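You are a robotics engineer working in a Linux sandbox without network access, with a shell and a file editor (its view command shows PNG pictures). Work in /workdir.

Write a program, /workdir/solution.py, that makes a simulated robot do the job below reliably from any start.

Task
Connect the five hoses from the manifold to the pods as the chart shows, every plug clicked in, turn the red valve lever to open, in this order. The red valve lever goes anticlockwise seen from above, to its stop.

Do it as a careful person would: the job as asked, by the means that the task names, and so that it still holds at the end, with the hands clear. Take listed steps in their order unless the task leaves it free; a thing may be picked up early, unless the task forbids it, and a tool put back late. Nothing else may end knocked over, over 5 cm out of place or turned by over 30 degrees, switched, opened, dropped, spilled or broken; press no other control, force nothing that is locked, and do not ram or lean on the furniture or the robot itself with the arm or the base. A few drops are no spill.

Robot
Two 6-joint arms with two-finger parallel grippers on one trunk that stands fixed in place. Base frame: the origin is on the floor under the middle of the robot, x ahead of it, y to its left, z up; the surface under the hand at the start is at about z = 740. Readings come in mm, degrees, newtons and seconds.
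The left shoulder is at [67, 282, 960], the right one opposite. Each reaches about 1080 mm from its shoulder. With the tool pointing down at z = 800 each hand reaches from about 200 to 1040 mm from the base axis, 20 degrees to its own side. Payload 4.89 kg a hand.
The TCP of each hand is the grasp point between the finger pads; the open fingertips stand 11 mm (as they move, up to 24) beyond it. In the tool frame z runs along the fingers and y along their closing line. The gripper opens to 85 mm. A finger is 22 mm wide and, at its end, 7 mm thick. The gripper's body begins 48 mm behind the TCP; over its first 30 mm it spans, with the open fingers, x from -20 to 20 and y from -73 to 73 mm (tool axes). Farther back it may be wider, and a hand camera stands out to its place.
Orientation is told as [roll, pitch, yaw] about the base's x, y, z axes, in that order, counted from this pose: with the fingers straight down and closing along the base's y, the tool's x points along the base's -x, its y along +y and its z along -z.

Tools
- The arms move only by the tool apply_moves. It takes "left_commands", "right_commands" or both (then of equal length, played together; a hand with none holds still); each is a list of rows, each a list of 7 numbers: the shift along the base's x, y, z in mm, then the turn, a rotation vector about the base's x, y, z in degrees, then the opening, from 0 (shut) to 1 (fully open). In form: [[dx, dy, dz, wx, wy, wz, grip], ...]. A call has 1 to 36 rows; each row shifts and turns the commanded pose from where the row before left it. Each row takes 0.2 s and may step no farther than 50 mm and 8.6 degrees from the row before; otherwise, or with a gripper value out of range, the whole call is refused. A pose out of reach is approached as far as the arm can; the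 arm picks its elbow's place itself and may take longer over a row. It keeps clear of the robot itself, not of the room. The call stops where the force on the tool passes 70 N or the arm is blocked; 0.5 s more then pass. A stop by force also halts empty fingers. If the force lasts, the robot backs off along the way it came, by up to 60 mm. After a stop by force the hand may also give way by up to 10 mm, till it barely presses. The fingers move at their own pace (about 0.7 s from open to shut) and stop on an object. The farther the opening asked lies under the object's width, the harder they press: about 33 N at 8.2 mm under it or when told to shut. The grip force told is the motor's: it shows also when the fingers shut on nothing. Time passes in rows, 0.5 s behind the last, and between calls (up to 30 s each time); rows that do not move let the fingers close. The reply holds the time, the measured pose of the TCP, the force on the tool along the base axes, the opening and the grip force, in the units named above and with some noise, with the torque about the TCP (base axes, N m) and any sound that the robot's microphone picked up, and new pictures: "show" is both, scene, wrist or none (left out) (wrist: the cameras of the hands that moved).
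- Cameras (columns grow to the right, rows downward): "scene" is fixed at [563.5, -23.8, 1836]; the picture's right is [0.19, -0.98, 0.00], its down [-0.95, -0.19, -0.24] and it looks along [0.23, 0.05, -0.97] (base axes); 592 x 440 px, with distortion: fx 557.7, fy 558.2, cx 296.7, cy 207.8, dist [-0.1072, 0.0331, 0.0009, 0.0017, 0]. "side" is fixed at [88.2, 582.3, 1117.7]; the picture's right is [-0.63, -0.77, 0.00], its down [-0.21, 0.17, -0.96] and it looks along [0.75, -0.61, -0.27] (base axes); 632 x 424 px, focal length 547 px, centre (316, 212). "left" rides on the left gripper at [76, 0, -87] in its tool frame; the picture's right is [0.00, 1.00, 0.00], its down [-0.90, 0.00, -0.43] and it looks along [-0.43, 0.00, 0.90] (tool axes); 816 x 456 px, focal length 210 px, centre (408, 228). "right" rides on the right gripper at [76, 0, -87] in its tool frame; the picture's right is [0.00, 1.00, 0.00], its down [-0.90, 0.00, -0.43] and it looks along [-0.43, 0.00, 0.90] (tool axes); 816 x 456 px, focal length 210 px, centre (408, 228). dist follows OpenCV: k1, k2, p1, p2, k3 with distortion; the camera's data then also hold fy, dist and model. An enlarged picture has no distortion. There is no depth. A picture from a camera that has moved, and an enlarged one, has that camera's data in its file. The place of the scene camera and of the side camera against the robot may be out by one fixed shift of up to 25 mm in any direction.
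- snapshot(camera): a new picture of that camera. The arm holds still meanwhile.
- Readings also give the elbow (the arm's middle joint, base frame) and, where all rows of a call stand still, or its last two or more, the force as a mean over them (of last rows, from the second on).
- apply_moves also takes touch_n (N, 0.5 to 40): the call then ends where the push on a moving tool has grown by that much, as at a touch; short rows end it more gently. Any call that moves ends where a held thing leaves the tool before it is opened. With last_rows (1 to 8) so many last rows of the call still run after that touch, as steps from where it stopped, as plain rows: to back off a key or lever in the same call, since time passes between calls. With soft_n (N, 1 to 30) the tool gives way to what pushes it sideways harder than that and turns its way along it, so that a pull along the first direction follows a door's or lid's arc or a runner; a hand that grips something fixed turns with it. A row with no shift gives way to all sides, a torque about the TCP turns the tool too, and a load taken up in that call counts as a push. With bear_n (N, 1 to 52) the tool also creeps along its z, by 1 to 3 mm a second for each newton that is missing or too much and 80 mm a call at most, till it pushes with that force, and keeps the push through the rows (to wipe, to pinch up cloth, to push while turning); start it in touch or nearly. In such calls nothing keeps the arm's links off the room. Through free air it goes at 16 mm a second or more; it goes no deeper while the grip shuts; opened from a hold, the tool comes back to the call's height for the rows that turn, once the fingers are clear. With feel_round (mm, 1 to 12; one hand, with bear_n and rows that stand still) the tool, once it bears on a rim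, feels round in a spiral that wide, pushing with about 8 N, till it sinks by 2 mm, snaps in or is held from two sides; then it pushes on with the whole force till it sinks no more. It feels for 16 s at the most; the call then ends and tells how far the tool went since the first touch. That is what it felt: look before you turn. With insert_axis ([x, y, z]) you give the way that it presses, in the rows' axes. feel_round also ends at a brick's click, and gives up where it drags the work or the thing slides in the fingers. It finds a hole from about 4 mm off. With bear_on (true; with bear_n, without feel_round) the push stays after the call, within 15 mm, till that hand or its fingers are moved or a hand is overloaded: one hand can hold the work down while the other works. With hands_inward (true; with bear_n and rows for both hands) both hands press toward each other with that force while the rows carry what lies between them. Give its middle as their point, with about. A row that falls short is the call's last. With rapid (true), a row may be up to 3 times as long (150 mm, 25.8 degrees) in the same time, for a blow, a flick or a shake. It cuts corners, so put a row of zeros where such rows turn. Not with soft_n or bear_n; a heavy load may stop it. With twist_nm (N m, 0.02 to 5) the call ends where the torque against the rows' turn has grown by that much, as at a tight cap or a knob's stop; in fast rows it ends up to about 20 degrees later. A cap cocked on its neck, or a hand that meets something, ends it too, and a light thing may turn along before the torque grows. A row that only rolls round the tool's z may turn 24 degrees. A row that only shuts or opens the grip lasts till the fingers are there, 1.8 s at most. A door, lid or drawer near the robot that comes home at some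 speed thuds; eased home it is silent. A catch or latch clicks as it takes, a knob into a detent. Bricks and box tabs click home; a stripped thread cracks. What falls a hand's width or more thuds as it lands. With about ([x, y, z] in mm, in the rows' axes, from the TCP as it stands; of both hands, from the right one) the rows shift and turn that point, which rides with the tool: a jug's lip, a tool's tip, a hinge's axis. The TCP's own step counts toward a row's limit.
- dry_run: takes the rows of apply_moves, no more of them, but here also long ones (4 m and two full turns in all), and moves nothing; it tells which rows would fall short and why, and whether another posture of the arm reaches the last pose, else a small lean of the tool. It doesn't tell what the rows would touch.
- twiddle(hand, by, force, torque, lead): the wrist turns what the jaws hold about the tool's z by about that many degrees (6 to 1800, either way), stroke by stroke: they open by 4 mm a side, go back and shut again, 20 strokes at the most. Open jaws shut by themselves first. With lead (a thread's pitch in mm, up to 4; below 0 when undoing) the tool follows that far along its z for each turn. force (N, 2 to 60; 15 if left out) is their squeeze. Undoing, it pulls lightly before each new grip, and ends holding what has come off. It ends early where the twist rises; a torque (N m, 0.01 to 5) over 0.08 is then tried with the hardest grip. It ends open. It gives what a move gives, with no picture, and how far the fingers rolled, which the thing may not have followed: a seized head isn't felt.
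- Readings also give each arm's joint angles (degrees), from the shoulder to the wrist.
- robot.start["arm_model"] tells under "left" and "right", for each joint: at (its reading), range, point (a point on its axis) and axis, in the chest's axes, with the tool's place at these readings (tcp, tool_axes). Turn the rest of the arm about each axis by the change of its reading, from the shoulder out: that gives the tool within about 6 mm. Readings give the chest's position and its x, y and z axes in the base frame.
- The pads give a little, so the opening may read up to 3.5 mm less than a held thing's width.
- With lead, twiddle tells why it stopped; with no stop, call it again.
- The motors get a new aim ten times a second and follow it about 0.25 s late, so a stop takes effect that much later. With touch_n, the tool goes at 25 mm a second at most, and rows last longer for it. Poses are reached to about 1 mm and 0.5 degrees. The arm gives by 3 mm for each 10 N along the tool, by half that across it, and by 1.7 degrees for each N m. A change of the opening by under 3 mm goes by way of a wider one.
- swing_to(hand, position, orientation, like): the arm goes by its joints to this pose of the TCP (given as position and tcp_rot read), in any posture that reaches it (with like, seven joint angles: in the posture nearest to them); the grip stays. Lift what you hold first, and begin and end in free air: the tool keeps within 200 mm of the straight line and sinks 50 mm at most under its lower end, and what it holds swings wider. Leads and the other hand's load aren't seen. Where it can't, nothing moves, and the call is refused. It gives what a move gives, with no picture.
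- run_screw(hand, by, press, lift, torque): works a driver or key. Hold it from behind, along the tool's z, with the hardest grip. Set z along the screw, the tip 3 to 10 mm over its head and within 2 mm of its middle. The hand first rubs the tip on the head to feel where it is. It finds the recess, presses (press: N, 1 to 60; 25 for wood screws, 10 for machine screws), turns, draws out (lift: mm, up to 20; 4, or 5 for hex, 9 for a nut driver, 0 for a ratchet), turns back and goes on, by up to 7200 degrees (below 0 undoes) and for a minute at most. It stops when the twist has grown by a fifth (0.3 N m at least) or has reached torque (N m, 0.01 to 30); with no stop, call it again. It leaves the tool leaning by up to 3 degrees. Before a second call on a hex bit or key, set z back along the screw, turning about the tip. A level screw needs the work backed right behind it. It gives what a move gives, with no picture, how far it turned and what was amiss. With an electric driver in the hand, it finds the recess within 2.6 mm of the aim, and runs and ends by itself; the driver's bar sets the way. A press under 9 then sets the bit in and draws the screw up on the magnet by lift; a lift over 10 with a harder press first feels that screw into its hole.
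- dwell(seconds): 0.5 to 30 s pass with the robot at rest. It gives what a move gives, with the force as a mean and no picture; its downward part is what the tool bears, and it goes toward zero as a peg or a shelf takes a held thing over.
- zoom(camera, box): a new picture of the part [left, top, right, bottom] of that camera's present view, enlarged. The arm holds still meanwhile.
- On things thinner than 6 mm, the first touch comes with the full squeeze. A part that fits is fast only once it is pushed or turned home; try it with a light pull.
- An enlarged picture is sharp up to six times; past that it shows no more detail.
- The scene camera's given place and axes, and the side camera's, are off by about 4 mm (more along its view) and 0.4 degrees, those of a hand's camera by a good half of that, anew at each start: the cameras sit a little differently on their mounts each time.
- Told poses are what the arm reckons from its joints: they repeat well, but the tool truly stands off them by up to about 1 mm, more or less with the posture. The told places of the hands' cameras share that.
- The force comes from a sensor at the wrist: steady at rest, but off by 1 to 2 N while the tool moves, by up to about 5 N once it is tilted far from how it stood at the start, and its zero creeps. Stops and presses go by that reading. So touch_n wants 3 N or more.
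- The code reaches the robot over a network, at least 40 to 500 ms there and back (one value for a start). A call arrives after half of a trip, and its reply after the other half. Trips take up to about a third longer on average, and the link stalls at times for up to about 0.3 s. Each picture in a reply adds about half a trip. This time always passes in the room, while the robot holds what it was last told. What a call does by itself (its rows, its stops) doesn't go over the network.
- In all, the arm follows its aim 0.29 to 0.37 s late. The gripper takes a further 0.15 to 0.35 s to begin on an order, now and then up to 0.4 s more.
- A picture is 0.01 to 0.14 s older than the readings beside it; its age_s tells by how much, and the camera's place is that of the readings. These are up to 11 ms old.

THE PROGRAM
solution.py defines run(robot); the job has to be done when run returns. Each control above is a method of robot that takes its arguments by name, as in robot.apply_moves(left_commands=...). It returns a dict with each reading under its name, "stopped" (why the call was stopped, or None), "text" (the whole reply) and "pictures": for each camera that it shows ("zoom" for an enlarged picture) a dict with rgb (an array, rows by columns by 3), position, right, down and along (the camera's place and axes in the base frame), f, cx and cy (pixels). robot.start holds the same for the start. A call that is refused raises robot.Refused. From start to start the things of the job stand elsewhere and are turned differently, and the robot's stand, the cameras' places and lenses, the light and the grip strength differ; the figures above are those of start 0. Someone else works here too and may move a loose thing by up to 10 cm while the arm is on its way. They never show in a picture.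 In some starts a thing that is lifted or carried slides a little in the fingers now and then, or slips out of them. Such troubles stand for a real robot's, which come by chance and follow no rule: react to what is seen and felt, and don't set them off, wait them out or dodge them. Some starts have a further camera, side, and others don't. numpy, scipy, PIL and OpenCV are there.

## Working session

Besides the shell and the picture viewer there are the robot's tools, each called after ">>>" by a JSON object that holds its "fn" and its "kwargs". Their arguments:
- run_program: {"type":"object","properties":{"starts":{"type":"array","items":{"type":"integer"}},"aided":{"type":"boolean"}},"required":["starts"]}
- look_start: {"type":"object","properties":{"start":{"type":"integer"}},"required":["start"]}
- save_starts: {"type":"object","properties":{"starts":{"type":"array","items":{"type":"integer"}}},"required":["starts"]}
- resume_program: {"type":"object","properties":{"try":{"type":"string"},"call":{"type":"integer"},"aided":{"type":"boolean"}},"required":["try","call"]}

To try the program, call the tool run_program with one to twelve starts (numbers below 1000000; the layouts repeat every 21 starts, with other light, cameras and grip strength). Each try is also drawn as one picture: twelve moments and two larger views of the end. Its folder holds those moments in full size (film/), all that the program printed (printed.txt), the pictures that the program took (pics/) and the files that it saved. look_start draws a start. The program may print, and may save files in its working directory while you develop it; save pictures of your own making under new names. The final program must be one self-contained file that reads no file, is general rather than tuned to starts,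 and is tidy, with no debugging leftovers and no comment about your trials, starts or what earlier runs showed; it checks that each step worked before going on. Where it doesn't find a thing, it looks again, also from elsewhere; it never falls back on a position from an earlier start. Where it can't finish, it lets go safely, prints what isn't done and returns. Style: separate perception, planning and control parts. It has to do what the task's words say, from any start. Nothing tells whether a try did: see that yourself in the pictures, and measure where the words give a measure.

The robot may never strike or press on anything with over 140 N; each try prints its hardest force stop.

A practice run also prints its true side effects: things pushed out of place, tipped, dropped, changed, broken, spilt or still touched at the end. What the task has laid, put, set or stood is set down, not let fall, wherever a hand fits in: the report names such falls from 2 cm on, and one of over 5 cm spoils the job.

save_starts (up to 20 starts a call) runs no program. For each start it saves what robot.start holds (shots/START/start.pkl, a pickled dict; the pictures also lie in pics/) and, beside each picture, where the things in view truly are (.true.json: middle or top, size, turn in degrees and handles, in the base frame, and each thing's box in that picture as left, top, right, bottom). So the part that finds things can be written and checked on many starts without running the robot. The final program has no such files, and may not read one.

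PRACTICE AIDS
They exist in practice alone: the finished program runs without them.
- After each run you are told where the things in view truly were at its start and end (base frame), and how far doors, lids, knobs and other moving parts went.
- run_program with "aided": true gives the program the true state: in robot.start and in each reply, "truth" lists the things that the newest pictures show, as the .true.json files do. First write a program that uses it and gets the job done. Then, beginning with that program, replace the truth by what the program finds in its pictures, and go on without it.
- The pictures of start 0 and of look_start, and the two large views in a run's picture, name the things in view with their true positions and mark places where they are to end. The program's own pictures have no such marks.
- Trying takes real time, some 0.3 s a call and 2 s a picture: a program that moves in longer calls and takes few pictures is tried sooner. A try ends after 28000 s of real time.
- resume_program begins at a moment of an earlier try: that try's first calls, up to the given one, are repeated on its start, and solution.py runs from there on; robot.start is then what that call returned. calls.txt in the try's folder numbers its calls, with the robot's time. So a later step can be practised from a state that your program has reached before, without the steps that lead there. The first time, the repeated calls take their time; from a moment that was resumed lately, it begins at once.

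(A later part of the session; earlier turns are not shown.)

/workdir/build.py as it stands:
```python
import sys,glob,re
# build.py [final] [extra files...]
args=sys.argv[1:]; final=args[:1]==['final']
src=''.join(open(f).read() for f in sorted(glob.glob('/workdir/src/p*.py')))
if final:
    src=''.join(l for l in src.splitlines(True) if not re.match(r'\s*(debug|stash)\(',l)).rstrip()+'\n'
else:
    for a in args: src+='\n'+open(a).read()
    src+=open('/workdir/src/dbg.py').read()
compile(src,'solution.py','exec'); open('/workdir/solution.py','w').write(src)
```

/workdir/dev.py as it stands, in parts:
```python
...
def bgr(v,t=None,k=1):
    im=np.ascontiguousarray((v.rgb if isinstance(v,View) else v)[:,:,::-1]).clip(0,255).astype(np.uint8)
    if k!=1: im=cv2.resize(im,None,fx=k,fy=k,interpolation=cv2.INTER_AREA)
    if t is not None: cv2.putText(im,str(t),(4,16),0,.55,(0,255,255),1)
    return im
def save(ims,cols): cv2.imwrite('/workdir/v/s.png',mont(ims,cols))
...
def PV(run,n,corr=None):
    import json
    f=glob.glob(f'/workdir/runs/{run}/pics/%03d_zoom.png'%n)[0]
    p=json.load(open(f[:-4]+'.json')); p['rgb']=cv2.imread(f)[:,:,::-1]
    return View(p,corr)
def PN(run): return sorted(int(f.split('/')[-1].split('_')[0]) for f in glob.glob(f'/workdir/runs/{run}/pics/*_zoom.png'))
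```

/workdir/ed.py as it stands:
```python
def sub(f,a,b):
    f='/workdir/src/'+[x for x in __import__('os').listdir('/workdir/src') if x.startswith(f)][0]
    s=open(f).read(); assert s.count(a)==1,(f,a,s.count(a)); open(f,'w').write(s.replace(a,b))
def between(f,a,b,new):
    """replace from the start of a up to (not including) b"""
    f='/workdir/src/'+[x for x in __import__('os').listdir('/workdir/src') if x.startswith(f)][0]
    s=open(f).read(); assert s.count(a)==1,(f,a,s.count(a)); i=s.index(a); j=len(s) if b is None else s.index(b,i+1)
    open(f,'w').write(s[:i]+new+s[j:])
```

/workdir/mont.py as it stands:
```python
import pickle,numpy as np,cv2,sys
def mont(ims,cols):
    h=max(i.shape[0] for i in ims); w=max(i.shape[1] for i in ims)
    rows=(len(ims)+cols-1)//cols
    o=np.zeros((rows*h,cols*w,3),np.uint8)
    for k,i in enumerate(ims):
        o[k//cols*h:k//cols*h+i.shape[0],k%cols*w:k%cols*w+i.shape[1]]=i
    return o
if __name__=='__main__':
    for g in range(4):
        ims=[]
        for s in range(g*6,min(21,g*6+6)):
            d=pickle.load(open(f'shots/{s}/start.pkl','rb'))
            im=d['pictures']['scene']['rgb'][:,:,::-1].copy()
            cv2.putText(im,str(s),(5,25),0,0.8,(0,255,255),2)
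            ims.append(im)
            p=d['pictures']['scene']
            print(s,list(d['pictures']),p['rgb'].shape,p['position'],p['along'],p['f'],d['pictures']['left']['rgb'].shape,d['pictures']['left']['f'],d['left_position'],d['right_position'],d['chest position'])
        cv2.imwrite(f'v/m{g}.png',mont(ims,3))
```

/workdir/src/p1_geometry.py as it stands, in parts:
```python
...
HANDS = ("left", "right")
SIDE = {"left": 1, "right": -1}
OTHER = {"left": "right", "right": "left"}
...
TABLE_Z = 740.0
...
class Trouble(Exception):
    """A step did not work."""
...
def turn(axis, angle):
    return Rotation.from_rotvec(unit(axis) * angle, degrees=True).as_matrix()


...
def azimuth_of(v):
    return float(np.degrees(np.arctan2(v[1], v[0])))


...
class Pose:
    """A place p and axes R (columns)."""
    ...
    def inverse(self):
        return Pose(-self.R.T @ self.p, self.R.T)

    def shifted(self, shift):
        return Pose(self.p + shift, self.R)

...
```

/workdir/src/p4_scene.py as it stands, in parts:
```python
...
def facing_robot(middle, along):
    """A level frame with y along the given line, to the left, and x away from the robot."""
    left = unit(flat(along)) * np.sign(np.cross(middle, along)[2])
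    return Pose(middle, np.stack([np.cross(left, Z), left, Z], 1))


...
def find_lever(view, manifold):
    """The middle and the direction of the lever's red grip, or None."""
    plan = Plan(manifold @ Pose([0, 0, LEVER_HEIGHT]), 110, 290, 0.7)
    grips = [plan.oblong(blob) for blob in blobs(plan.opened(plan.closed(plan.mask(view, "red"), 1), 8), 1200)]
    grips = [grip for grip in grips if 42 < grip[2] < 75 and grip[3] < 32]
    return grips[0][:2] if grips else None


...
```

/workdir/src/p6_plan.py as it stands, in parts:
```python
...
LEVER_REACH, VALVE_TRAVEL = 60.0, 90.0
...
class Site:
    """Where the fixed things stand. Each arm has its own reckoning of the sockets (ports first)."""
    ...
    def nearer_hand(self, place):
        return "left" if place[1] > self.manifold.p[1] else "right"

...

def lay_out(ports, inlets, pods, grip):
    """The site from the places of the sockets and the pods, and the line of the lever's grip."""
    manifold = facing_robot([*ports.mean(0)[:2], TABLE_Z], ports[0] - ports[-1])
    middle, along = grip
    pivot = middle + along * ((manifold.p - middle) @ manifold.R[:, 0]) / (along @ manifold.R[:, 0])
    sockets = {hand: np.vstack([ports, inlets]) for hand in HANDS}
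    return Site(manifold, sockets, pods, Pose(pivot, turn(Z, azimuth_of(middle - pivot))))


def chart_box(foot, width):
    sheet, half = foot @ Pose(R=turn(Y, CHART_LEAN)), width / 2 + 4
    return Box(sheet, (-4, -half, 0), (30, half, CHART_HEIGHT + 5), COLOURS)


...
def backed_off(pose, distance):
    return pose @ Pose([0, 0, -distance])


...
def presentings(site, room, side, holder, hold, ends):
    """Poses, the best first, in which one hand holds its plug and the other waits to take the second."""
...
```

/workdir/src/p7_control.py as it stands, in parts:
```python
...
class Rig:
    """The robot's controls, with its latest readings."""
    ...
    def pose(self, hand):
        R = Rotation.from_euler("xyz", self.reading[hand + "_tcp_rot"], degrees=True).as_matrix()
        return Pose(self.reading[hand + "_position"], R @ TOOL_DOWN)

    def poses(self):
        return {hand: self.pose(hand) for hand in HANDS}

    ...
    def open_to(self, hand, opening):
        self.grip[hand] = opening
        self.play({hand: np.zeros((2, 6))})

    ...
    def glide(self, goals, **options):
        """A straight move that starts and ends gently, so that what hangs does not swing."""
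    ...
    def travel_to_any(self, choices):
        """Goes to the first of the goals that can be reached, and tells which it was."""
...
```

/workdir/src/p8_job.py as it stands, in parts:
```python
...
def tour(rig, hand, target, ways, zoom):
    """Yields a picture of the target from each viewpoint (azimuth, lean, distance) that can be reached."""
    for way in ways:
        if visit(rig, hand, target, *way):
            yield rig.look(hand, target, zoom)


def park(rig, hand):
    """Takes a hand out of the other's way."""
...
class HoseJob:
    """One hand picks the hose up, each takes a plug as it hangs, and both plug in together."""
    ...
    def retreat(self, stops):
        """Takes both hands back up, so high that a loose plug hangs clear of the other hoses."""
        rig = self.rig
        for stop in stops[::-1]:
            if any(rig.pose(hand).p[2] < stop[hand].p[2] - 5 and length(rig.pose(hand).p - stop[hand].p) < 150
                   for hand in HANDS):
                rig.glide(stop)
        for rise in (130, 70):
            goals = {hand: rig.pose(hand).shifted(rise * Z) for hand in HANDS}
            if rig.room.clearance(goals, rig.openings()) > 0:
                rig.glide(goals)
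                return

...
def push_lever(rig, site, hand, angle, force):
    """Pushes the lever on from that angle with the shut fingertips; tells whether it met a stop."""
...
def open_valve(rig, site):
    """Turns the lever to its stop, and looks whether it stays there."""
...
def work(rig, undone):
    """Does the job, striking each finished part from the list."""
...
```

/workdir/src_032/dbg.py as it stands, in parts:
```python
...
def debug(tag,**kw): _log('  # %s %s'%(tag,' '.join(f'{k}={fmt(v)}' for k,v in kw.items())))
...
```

View /workdir/v/s.png

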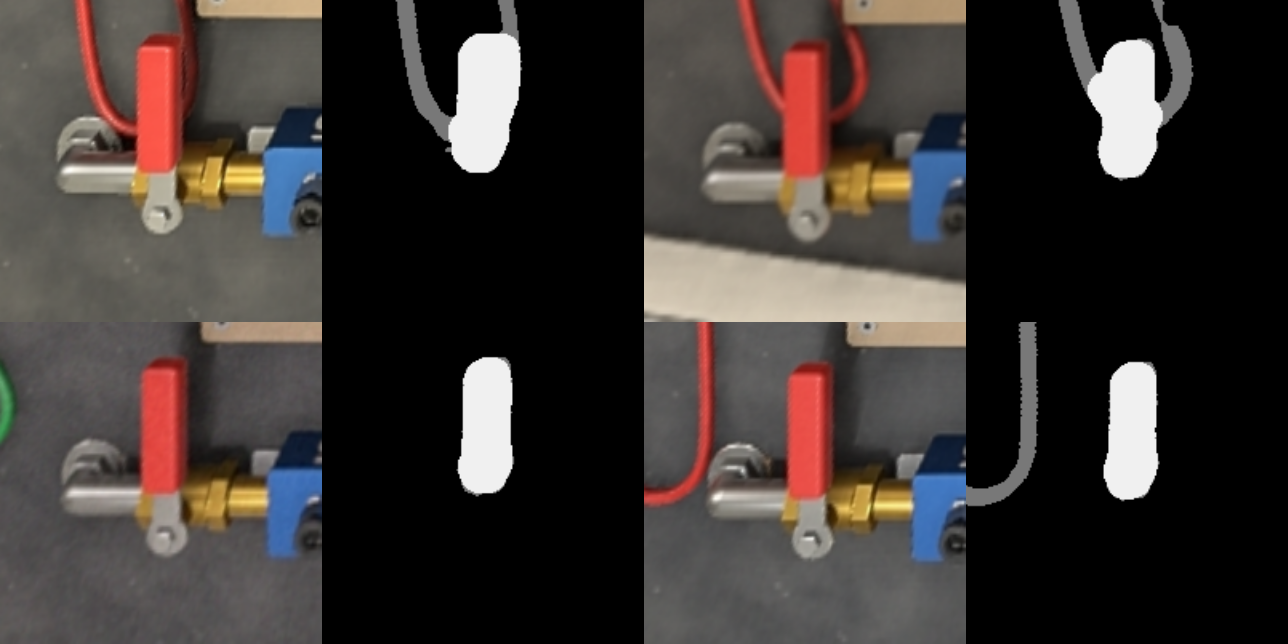

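```bash
cd /workdir && python3 - <<'EOF'
from dev import *
ns=PN('041_start64'); print(len(ns), ns[-200:])
EOF
awk '{print $1,$2,$4}' runs/041_start64/calls.txt | awk 'NR%40==0' | tr '\n' ';'
```

```text
268 [121, 124, 128, 133, 134, 136, 140, 146, 149, 163, 165, 168, 170, 172, 185, 186, 187, 189, 193, 196, 199, 200, 203, 206, 212, 215, 229, 231, 233, 235, 237, 251, 252, 253, 256, 259, 262, 267, 268, 270, 273, 278, 281, 294, 296, 298, 300, 302, 304, 318, 319, 320, 323, 325, 328, 331, 334, 335, 337, 341, 347, 350, 351, 352, 356, 357, 358, 362, 363, 365, 367, 369, 379, 381, 383, 385, 387, 399, 400, 401, 404, 407, 410, 413, 414, 417, 418, 419, 420, 423, 431, 435, 437, 438, 439, 441, 443, 446, 447, 448, 450, 451, 455, 457, 459, 460, 461, 463, 466, 467, 469, 479, 481, 483, 485, 488, 500, 501, 502, 503, 505, 506, 509, 512, 515, 518, 520, 522, 524, 525, 529, 531, 532, 536, 538, 539, 540, 542, 543, 544, 546, 547, 550, 551, 555, 556, 559, 560, 562, 564, 565, 567, 568, 571, 572, 574, 584, 586, 588, 590, 592, 595, 611, 612, 613, 614, 616, 617, 619, 622, 625, 628, 630, 631, 632, 634, 635, 638, 641, 646, 649, 661, 663, 665, 667, 669, 681, 682, 683, 685, 688, 691, 694, 695, 697, 700, 706, 709, 721, 735]
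40 54.8 zoom;80 109.3 apply_moves;120 211.3 apply_moves;160 305.2 zoom;200 409.7 apply_moves;240 513.9 zoom;280 638.9 apply_moves;320 705.6 apply_moves;360 805.0 apply_moves;400 896.8 zoom;440 989.9 apply_moves;480 1076.6 zoom;520 1166.5 apply_moves;560 1290.0 apply_moves;600 1364.4 apply_moves;640 1463.8 zoom;
```

View /workdir/runs/041_start64/film.png

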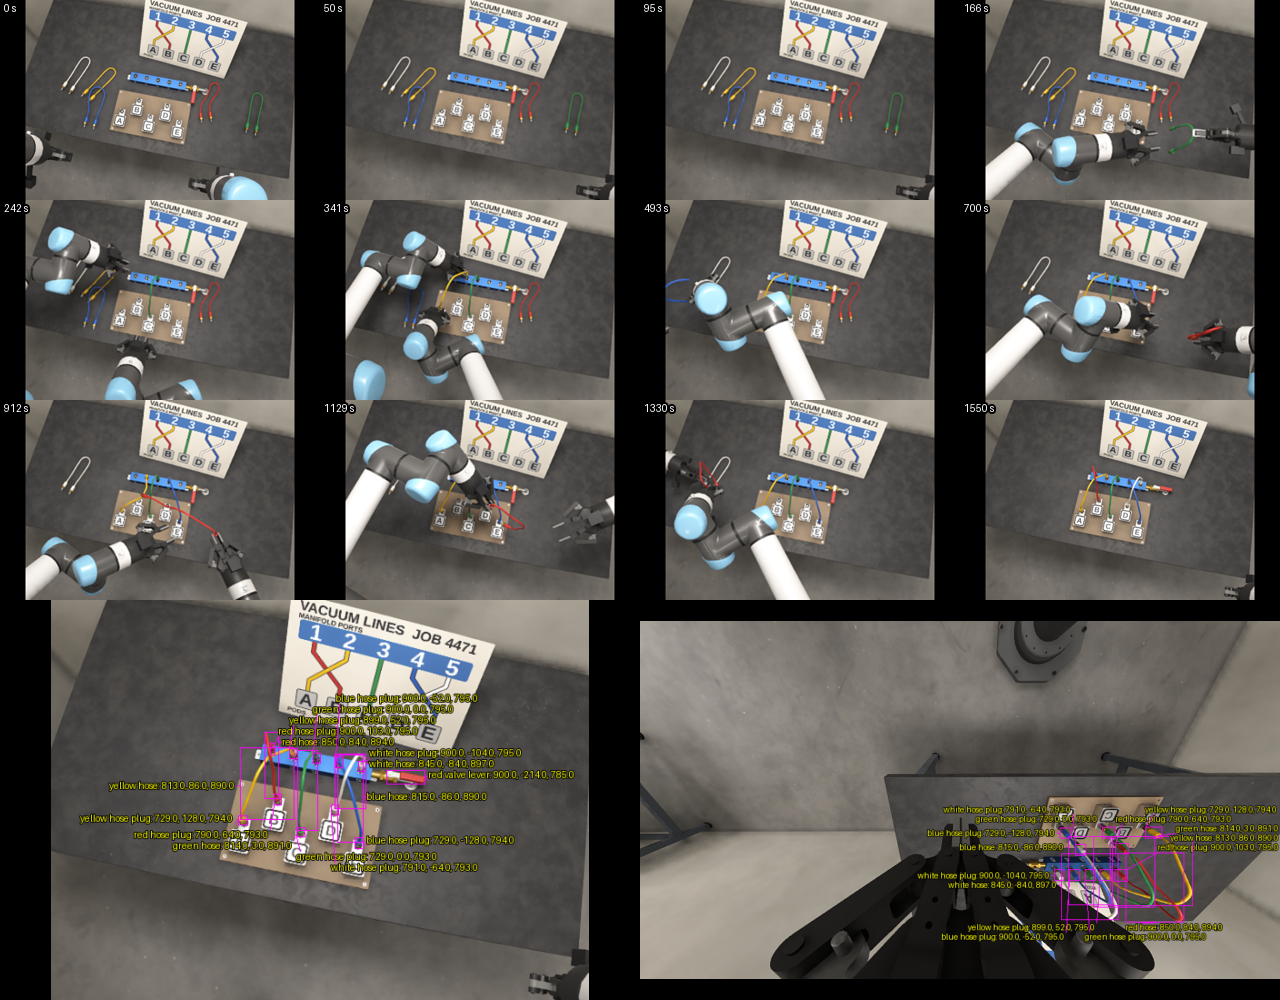

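```bash
cd /workdir && python3 - <<'EOF'
from dev import *
ims=[bgr(PV('041_start64',n),n,0.6) for n in (423,431,435,437,441,446,450,457,463)]
save(ims,3)
EOF
sed -n 372,412p runs/041_start64/calls.txt | awk '{print $1,$2,substr($4,1,1)}' | tr '\n' ';'
```

```text
372 823.3 z;373 824.0 z;374 826.5 a;375 828.3 a;376 828.4 z;377 831.3 a;378 835.9 a;379 838.0 a;380 840.3 a;381 842.6 a;382 844.4 a;383 846.4 a;384 846.6 z;385 865.2 a;386 867.7 a;387 867.9 z;388 870.3 a;389 870.5 z;390 870.9 z;391 873.7 z;392 880.5 a;393 880.6 z;394 885.3 a;395 885.4 z;396 887.8 a;397 893.5 a;398 893.7 z;399 894.0 z;400 896.8 z;401 902.6 a;402 902.8 z;403 903.1 z;404 909.9 a;405 912.4 a;406 912.5 z;407 915.0 a;408 915.2 z;409 918.9 a;410 919.0 z;411 919.4 z;412 922.2 z;
```

View /workdir/v/s.png

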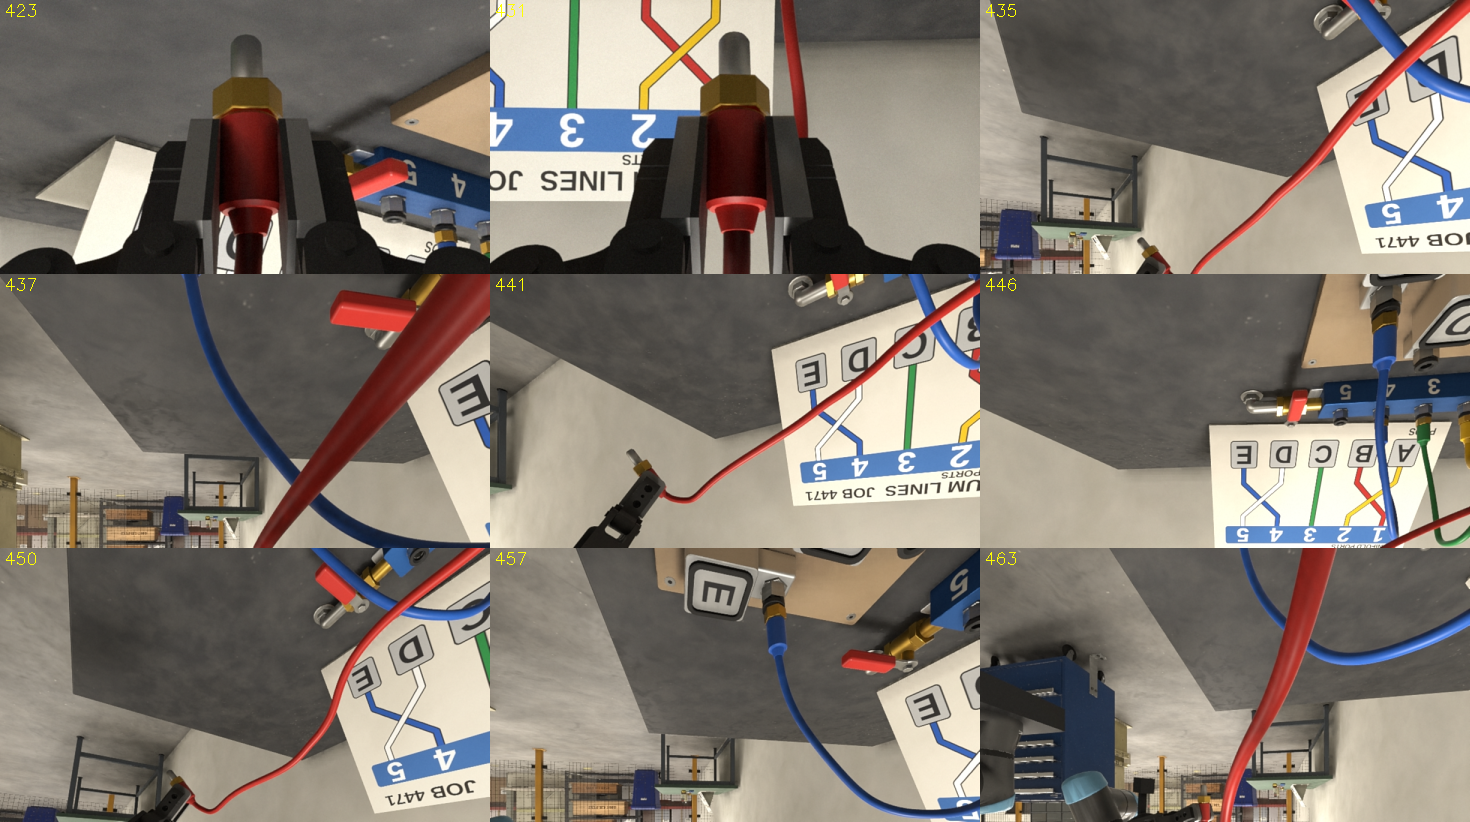

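```bash
cd /workdir && cp -r src src_041 && grep -n "debug\|stash" src/p8_job.py | sed -n 1,60p | cut -c1-150; grep -n "def take_second_plug" -A 18 src/p8_job.py; grep -n "def lever_angle" -A 42 src/p8_job.py; cat ed.py
```

```text
93:        debug("calibrate", counts=counts, spread=spread, fix=rig.correction[hand], turn=turn_vector(rig.correction[hand].R), sockets=site.sockets[h
182:        debug("pick", pose=pose, bend=hose.bend, ends=hose.ends, opening=opening)
226:                    debug("spot_plugs", near=near, plugs=held + free)
258:        debug("close_in", azimuth=azimuth, twist=wrap(azimuth - azimuth_of(plug.R[:, 0]) - self.ends[hand].azimuth + self.ends[hand].outward))
289:        debug("leads", leads=[lead[::6].round().tolist() for lead in leads])
328:        stash("picked_" + self.colour, self)
375:        debug("aim", collar=collar, socket=socket)
382:        debug("straighten", plug=plug)
404:            debug("touch", depth=self.depth(hand))
409:            debug("enter", depth=self.depth(hand))
420:        debug("push", clicked=clicked, depth=depth)
424:        debug("pull", depth=self.depth(hand))
490:        stash("both_" + self.colour, self)
507:        stash("done_" + self.colour, self)
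520:        debug("step", twists=twists, doubtful=self.doubtful, giver=self.giver)
565:                debug("TROUBLE", what=str(trouble))
566:                stash("trouble_" + self.colour, self)
587:            debug("confirm", unseen=unseen)
598:        debug("lever", grip=grip and site.lever.inverse()(grip[0]))
625:        debug("valve", stopped=stopped, angle=angle)
634:    stash("known", rig, site, links)
636:    stash("valve", rig, site, links)
345:    def take_second_plug(self):
346-        """Holds the first plug upright and takes the other; offers it anew if it hangs to another side than thought."""
347-        rig, holder = self.rig, *self.holds
348-        taker = OTHER[holder]
349-        for _ in range(2):
350-            self.check_hold(holder)
351-            hold, end = self.holds[holder], self.ends[taker]
352-            rig.travel_to_any(presentings(self.site, rig.room, self.side, holder, hold, self.ends))
353-            guess = dangling(rig.pose(holder) @ hold)
354-            plug, = self.spot_plugs(taker, guess(18 * Z), azimuth_of(guess.R[:, 0]) + end.azimuth - end.outward)
355-            self.holds[holder] = marked(hold, -plug.R[:, 0] @ rig.pose(holder).R)
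356-            if angle_between(flat(plug.R[:, 0]), flat(guess.R[:, 0])) < 40:
357-                break
358-        self.take_plug(taker, [plug])
359-
360-    def stand_upright(self, hand, tip):
361-        """Stands a held plug upright with its tip at that place."""
362-        rig, pose = self.rig, holding(self.holds[hand], tip, self.ends[hand].azimuth)
363-        if rig.width(hand) < 11 or rig.room.arms[hand].extent(rig.pose(hand), pose)[1] > 20:
593:def lever_angle(rig, site, hand):
594-    """How far the lever stands anticlockwise from where it was found."""
595-    ways = [(SIDE[hand] * azimuth, lean, 320) for azimuth, lean in ((150, 15), (110, 20), (180, 30))]
596-    for view in tour(rig, hand, site.lever.p, ways, 2):
597-        grip = find_lever(view, site.manifold)
598-        debug("lever", grip=grip and site.lever.inverse()(grip[0]))
599-        if grip:
600-            return azimuth_of(site.lever.inverse()(grip[0]))
601-    raise Trouble("the lever cannot be seen")
602-
603-
604-def push_lever(rig, site, hand, angle, force):
605-    """Pushes the lever on from that angle with the shut fingertips; tells whether it met a stop."""
606-    way = [lever_pose(site.lever, step, SIDE[hand] * 110) for step in np.arange(angle - 27, VALVE_TRAVEL + 15, 4.0)]
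607-    rig.grip[hand] = 0.0
608-    rig.travel({hand: way[0].shifted(45 * Z)})
609-    stopped = False
610-    if not rig.shift(hand, -45 * Z, 9, touch_n=8):
611-        shifts = np.diff([pose.p for pose in way], axis=0)
612-        stopped = any(rig.play({hand: np.c_[part, np.zeros_like(part)]}, touch_n=force)
613-                      for part in np.array_split(shifts, len(shifts) // 3))
614-    rig.glide({hand: rig.pose(hand).shifted(10 * site.lever.R[:, 0] + 100 * Z)})
615-    return stopped
616-
617-
618-def open_valve(rig, site):
619-    """Turns the lever to its stop, and looks whether it stays there."""
620-    hand, angle = site.nearer_hand(site.lever.p), 0
621-    park(rig, OTHER[hand])
622-    for force in (15, 22, 30):
623-        stopped = push_lever(rig, site, hand, angle, force)
624-        angle = lever_angle(rig, site, hand)
625-        debug("valve", stopped=stopped, angle=angle)
626-        if stopped and angle > VALVE_TRAVEL - 8:
627-            return
628-    raise Trouble("the lever does not go to its stop")
629-
630-
631-def work(rig, undone):
632-    """Does the job, striking each finished part from the list."""
633-    site, links = get_to_know(rig)
634-    stash("known", rig, site, links)
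635-    connected = [link for link in working_order(links) if HoseJob(rig, site, link).connect()]
def sub(f,a,b):
    f='/workdir/src/'+[x for x in __import__('os').listdir('/workdir/src') if x.startswith(f)][0]
    s=open(f).read(); assert s.count(a)==1,(f,a,s.count(a)); open(f,'w').write(s.replace(a,b))
def between(f,a,b,new):
    """replace from the start of a up to (not including) b"""
    f='/workdir/src/'+[x for x in __import__('os').listdir('/workdir/src') if x.startswith(f)][0]
    s=open(f).read(); assert s.count(a)==1,(f,a,s.count(a)); i=s.index(a); j=len(s) if b is None else s.index(b,i+1)
    open(f,'w').write(s[:i]+new+s[j:])
```

```bash
cd /workdir && python3 - <<'EOF'
from ed import *
between('p6','def lay_out(ports','def chart_box','''def lever_frame(manifold, middle, along):
    """The lever's frame from the line of its grip; its pivot is in line with the ports."""
    pivot = middle + along * ((manifold.p - middle) @ manifold.R[:, 0]) / (along @ manifold.R[:, 0])
    return Pose(pivot, turn(Z, azimuth_of(middle - pivot)))


def lay_out(ports, inlets, pods, grip):
    """The site from the places of the sockets and the pods, and the line of the lever's grip."""
    manifold = facing_robot([*ports.mean(0)[:2], TABLE_Z], ports[0] - ports[-1])
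    return Site(manifold, {hand: np.vstack([ports, inlets]) for hand in HANDS}, pods, lever_frame(manifold, *grip))


''')
sub('p4','42 < grip[2] < 75 and grip[3] < 32]','42 < grip[2] < 75 and grip[3] < 38]')
between('p8','def lever_angle','def push_lever','''def sight_lever(rig, site, hand):
    """The middle and the direction of the lever's grip as it stands now, or None."""
    ways = [(SIDE[hand] * azimuth, lean, 320) for azimuth, lean in ((150, 15), (110, 20), (180, 30))]
    grips = (find_lever(view, site.manifold) for view in tour(rig, hand, site.lever.p, ways, 2))
    return next(filter(None, grips), None)


''')
between('p8','def open_valve','def work(','''def open_valve(rig, site):
    """Measures the lever, now that no hose lies by it, turns it to its stop and looks whether it stays there."""
    hand, angle = site.nearer_hand(site.lever.p), 0
    park(rig, OTHER[hand])
    grip = sight_lever(rig, site, hand)
    if grip:
        site.lever = lever_frame(site.manifold, *grip)
    debug("lever", pivot=site.lever.p, azimuth=azimuth_of(site.lever.R[:, 0]))
    for force in (15, 22, 30):
        stopped, grip = push_lever(rig, site, hand, angle, force), sight_lever(rig, site, hand)
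        if not grip:
            raise Trouble("the lever cannot be seen")
        angle = azimuth_of(site.lever.inverse()(grip[0]))
        debug("valve", stopped=stopped, angle=angle)
        if stopped and angle > VALVE_TRAVEL - 8:
            return
    raise Trouble("the lever does not go to its stop")


''')
sub('p8','''    def take_second_plug(self):''','''    def present(self, holder):
        """Holds a plug upright beside the pods. From over the connected hoses, it goes aside before it sinks."""
        rig = self.rig
        choices = presentings(self.site, rig.room, self.side, holder, self.holds[holder], self.ends)
        drop = rig.pose(holder).p[2] - choices[0][holder].p[2]
        if drop > 80:
            raised = [{hand: pose.shifted(drop * Z) for hand, pose in poses.items()} for poses in choices[:8]]
            rig.travel_to_any(raised + choices)
        rig.travel_to_any(choices)

    def take_second_plug(self):''')
sub('p8','''            hold, end = self.holds[holder], self.ends[taker]
            rig.travel_to_any(presentings(self.site, rig.room, self.side, holder, hold, self.ends))
''','''            self.present(holder)
            hold, end = self.holds[holder], self.ends[taker]
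''')
sub('p8','for rise in (130, 70):','for rise in (200, 130, 70):')
EOF
python3 build.py; cat mock.py | head -120; cat res.py; sed -n 1,48p src/dbg.py
```

```text
# kinematic mock: python3 mock.py [layouts...] ; env J=jitter mm, V=1 verbose, ROT=random heading
import dev,json,os,copy,time
from dev import *
VERB[0]=bool(os.environ.get('V')); J=float(os.environ.get('J',0)); rng=np.random.default_rng(int(os.environ.get('SEED',0)))
rig0,site0,links=ST('024_start7','known')
class Robot:
    class Refused(Exception): pass
    def __init__(s): s.p={h:parking(h) for h in HANDS}; s.w=dict.fromkeys(HANDS,85.); s.t=0; s.job=None; s.low={}
    def reply(s,stopped=None,**k):
        r=dict(stopped=stopped,time=s.t,**k)
        for h in HANDS:
            r[h+'_position']=s.p[h].p; r[h+'_tcp_rot']=Rotation.from_matrix(s.p[h].R@TOOL_DOWN).as_euler('xyz',degrees=True); r[h+'_width']=s.w[h]; r[h+'_contact_force']=np.zeros(3)
        return r
    def dwell(s,seconds): return s.reply()
    def apply_moves(s,touch_n=None,**kw):
        rows={h:kw[h+'_commands'] for h in HANDS if h+'_commands' in kw}; n=len(list(rows.values())[0]); assert 1<=n<=36 and all(len(r)==n for r in rows.values())
        s.t+=n*.2+.8
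        f=sys._getframe(1); names=[]
        while f: names.append(f.f_code.co_name); f=f.f_back
        who=[x for x in names if x not in('command','play','glide','move','travel','travel_to_any','shift','visit','tour','open_to')][0]
        for i in range(n):
            for h,R in rows.items():
                r=np.array(R[i]); assert length(r[:3])<=50 and length(r[3:6])<=8.6 and 0<=r[6]<=1,r
                s.p[h]=Pose(s.p[h].p+r[:3],Rotation.from_rotvec(r[3:6],degrees=True).as_matrix()@s.p[h].R)
                if r[6]>0: s.w[h]=r[6]*85
                elif who in('pinch','take_plug','open_valve','push_lever') and (who!='pinch' or not r[:3].any()): s.w[h]={'pinch':5.5,'take_plug':14.4}.get(who,0)
                if touch_n:
                    if who=='pinch' and s.p[h].p[2]<764: s.p[h].p[2]=763.5; return s.reply('touch')
                    if who=='clicks_in':
                        d=s.job.depth(h)
                        if r[2]>0 or d>14.5: s.p[h].p[2]=s.job.ends[h].socket[2]-14.5+(s.p[h].p-(s.p[h]@s.job.holds[h]).p)[2]; return s.reply('touch',heard='snap')
                        s.rig.reading=s.reply()
            if who not in('pinch','clicks_in','enter','open_valve','push_lever') and (i%2 or i==n-1):
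                for k,c,lim in (('c',s.rig.room.clearance(s.p,s.w,list(rows)),0),('h',min(s.rig.room.hose_clearance(h,s.p[h],s.w[h]) for h in rows) if who not in('close_in','take_plug','let_go') else 99,-14)):
                    if c<lim: s.low[k+':'+who]=min(s.low.get(k+':'+who,0),round(max(c,-999)))
        return s.reply()
class V:
    def __init__(s,pose): s.pose=pose
Rig.look=lambda s,h,p,z:V(s.pose(h)@s.camera(h))
dev.still_lies=lambda *a:True; dev.sight_collar=lambda *a:None; dev.measure_held_plug=lambda v,t,h:h; dev.measure_plug=lambda v,c,g:g
class TM:
    def __init__(s,v,m,*a): s.m=m; s.plan=s
    def hose(s,c): return 1 if length(flat(R.hose.points.mean(0)-s.m))<330 else None
    def oblong(s,m): return [R.hose.points.mean(0)]
dev.TableMap=TM; dev.find_hose=lambda *a:R.hose
def plugs(view,colour,near):
    job=R.job
    if job.holds: (h,hold),=job.holds.items(); return [dangling(job.rig.pose(h)@hold)]
    t=job.rig.pose(job.giver); return [Pose(t(24*Z)-205*Z+k*50*unit(flat(t.R@R.across))) for k in (1,-1)]
dev.find_plugs=plugs
_r=raising
def raising(site,room,now,hand,hose):
    R.across=np.cross(Z,hose.legs())@now[hand].R; w=_r(site,room,now,hand,hose); R.note='b%d a%d'%(length(flat(now[hand].p-hose.bend)),angle_between(w[-1].R[:,2],-Z)+.5); return w
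dev.raising=raising
dev.print=lambda *a:R.msgs.append(a[0].split(': ')[-1])
def layout(s):
    T=set()
    for f in glob.glob(f'shots/{s}/pics/*.true.json'):
        d=json.load(open(f)); d=d if isinstance(d,list) else d.get('things',d)
        T|={(t['name'],tuple(t['centre'])) for t in d}
    return T
for s in map(int,sys.argv[1:] or range(21)):
    T=layout(s); y0=[c for n,c in T if 'lever' in n][0][1]+170
    rig,site=copy.deepcopy((rig0,site0)); R=rig.robot=Robot(); R.rig=rig; rig.reading=R.reply()
    site.shift(y0*Y); site.sockets={h:v+y0*Y for h,v in site.sockets.items()}; ch=rig.room.solids[-1]; ch.pose=ch.pose.shifted(y0*Y); rig.room.solids=site.boxes()+[ch]
    out=[]
    for link in working_order(links):
        c=link.colour; P_=[np.array(x) for n,x in T if n==c+' hose plug']; H=[np.array(x) for n,x in T if n==c+' hose']
        m=flat(P_[0]+P_[1])/2+743*Z; u=unit(flat(H[0]-m)); m=m+flat(rng.uniform(-J,J,3))
        if os.environ.get('ROT'): m=m+90*u; u=heading(rng.uniform(0,360)); m=m-90*u
        w=23*np.cross(Z,u)
        pts=tube(m+25*u+w,*[m+155*u+w*np.cos(a)+u*23*np.sin(a) for a in np.linspace(0,np.pi,12)],m+25*u-w)[:,:3]
        R.hose=LyingHose(pts,unit(np.gradient(pts,axis=0)),{o:np.full(len(pts),5.) for o in TUBE_OPENINGS},m+178*u,m+10*u)
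        R.job=job=HoseJob(rig,site,link); R.low={}; R.msgs=[]; R.note=''
        try: assert job.connect()
        except (Trouble,AssertionError) as e: out.append(f'{c} FAIL {set(R.msgs)} bend={R.hose.bend}'); break
        if R.low or R.msgs or job.twist_limit>45 or R.note not in ('b0 a72','b1 a72'): out.append(f'{c} {R.note} {R.low or ""} {R.msgs or ""} {"tw%d"%job.twist_limit if job.twist_limit>45 else ""}')
    print(s,y0,'t%d'%R.t,' | '.join(out).replace("'",""),flush=True)
# res.py RUN STASHNAME 'code'  -> builds a solution that resumes from a stash; prints the call number
import sys,glob,base64,subprocess,re
run,name,code=sys.argv[1:4]
f=sorted(glob.glob(f'/workdir/runs/{run}/s*{name}*.pkl'))[0]
body='\n'.join('    '+l for l in code.strip('\n').splitlines())
open('/workdir/xr.py','w').write(f'''
def run(robot):
    import base64,pickle
    S=thaw(pickle.loads(base64.b64decode({base64.b64encode(open(f,'rb').read())!r})))
    job=S[0]; rig=job if isinstance(job,Rig) else job.rig
    rig.robot=robot; rig.reading=robot.start
    _N[0]={int(re.search(r"/s(\\d+)_".replace("\\\\","\\"),f).group(1))}
{body}
''')
subprocess.run(['python3','/workdir/build.py','/workdir/xr.py']); print(f)

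# ---- development wrapper ----
import pickle as _pk, time as _tm, traceback as _tb
def fmt(v):
    if isinstance(v,Pose): return '%s^%s'%(np.round(v.p,1),np.round(v.R[:,2],2))
    if isinstance(v,(float,np.floating)): return '%.2f'%v
    if isinstance(v,np.ndarray): return str(np.round(v,2))
    if isinstance(v,(list,tuple)): return '['+', '.join(fmt(x) for x in v)+']'
    if isinstance(v,dict): return '{'+', '.join(f'{k}:{fmt(x)}' for k,x in v.items())+'}'
    return str(v)
np.set_printoptions(suppress=True,linewidth=200)
def _log(s):
    with open('log.txt','a') as f: f.write(s+'\n')
def debug(tag,**kw): _log('  # %s %s'%(tag,' '.join(f'{k}={fmt(v)}' for k,v in kw.items())))
_N=[0]
def freeze(o):
    if type(o).__name__ in ('Pose','Box','Room','Arm','Site','Link','End','Rig','Job','View','HoseJob'): return ('@',type(o).__name__,{k:freeze(v) for k,v in vars(o).items() if k not in ('robot','rgb','smooth','_maps')})
    if isinstance(o,dict): return {k:freeze(v) for k,v in o.items() if k not in ('pictures','text','truth')}
    if isinstance(o,(list,tuple)): return [freeze(v) for v in o]
    return o
def thaw(o):
    if isinstance(o,tuple):
        x=object.__new__(globals()[o[1]]); vars(x).update(thaw(o[2])); return x
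    if isinstance(o,dict): return {k:thaw(v) for k,v in o.items()}
    if isinstance(o,list): return [thaw(v) for v in o]
    return o
def stash(name,*obj): _pk.dump(freeze(obj),open('s%03d_%s.pkl'%(_N[0],name),'wb')); _log('  == '+name)
class _Proxy:
    def __init__(s,r): s._r=r; s.start=r.start; s.Refused=r.Refused
    def __getattr__(s,name):
        def call(**kw):
            rep=getattr(s._r,name)(**kw); _N[0]+=1
            if name in('zoom','snapshot'):
                p=dict(list(rep['pictures'].values())[0]); p['rgb']=cv2.imencode('.png',p['rgb'])[1]
                _pk.dump(dict(pic=p,cam=kw['camera'],truth=rep.get('truth')),open('v%03d.pkl'%_N[0],'wb'))
                _log('%d %s %s'%(_N[0],name,kw))
            else:
                hs=[h for h in HANDS if h+'_commands' in kw] or HANDS
                extra=[l for l in rep['text'].splitlines() if not l.startswith(('left_','right_','chest','time','truth','left joints','right joints'))]
                _log('%d t%.1f %s %s %s %s'%(_N[0],rep['time'],name[:5],{k:(len(v) if 'comm' in k else v) for k,v in kw.items()},' | '.join('%s %s %s F%s w%s/%s'%(h[0].upper(),rep[h+'_position'],rep[h+'_tcp_rot'],rep[h+'_contact_force'],rep[h+'_width'],rep[h+'_grasp_force']) for h in hs),' ; '.join(extra)[:260]))
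            return rep
        return call
_run=run
def run(robot):
    t=_tm.time()
    try: _run(_Proxy(robot))
    except Exception as e: _log(_tb.format_exc()); print('CRASH',[f.name for f in _tb.extract_tb(e.__traceback__)][2:],repr(e))
    finally: print('real %.0f s cpu %.0f s'%(_tm.time()-t,_tm.process_time()))
```

```bash
cd /workdir && cat > xs.py <<'EOF'
_plug_in=HoseJob.plug_in; _move=Rig.move; _done=set()
def plug_in(self):
    if self.colour not in _done and self.rig.room.arches:
        _done.add(self.colour); n=[0]
        at=(3,4,2,3)[len(_done)-1]; hand=HANDS[(len(_done)+int(self.site.manifold.p[1]>25 or self.site.manifold.p[1]<-25))%2]
        def move(rig,goals,**o):
            _move(rig,goals,**o); n[0]+=1
            if n[0]==at:
                Rig.move=_move; rig.open_to(hand,40); rig.glide({hand:backed_off(rig.pose(hand),35)}); rig.open_to(hand,0); raise Trouble('test drop '+hand)
        Rig.move=move
    try: _plug_in(self)
    finally: Rig.move=_move
HoseJob.plug_in=plug_in
EOF
python3 build.py xs.py
```

```text
(no output)
```

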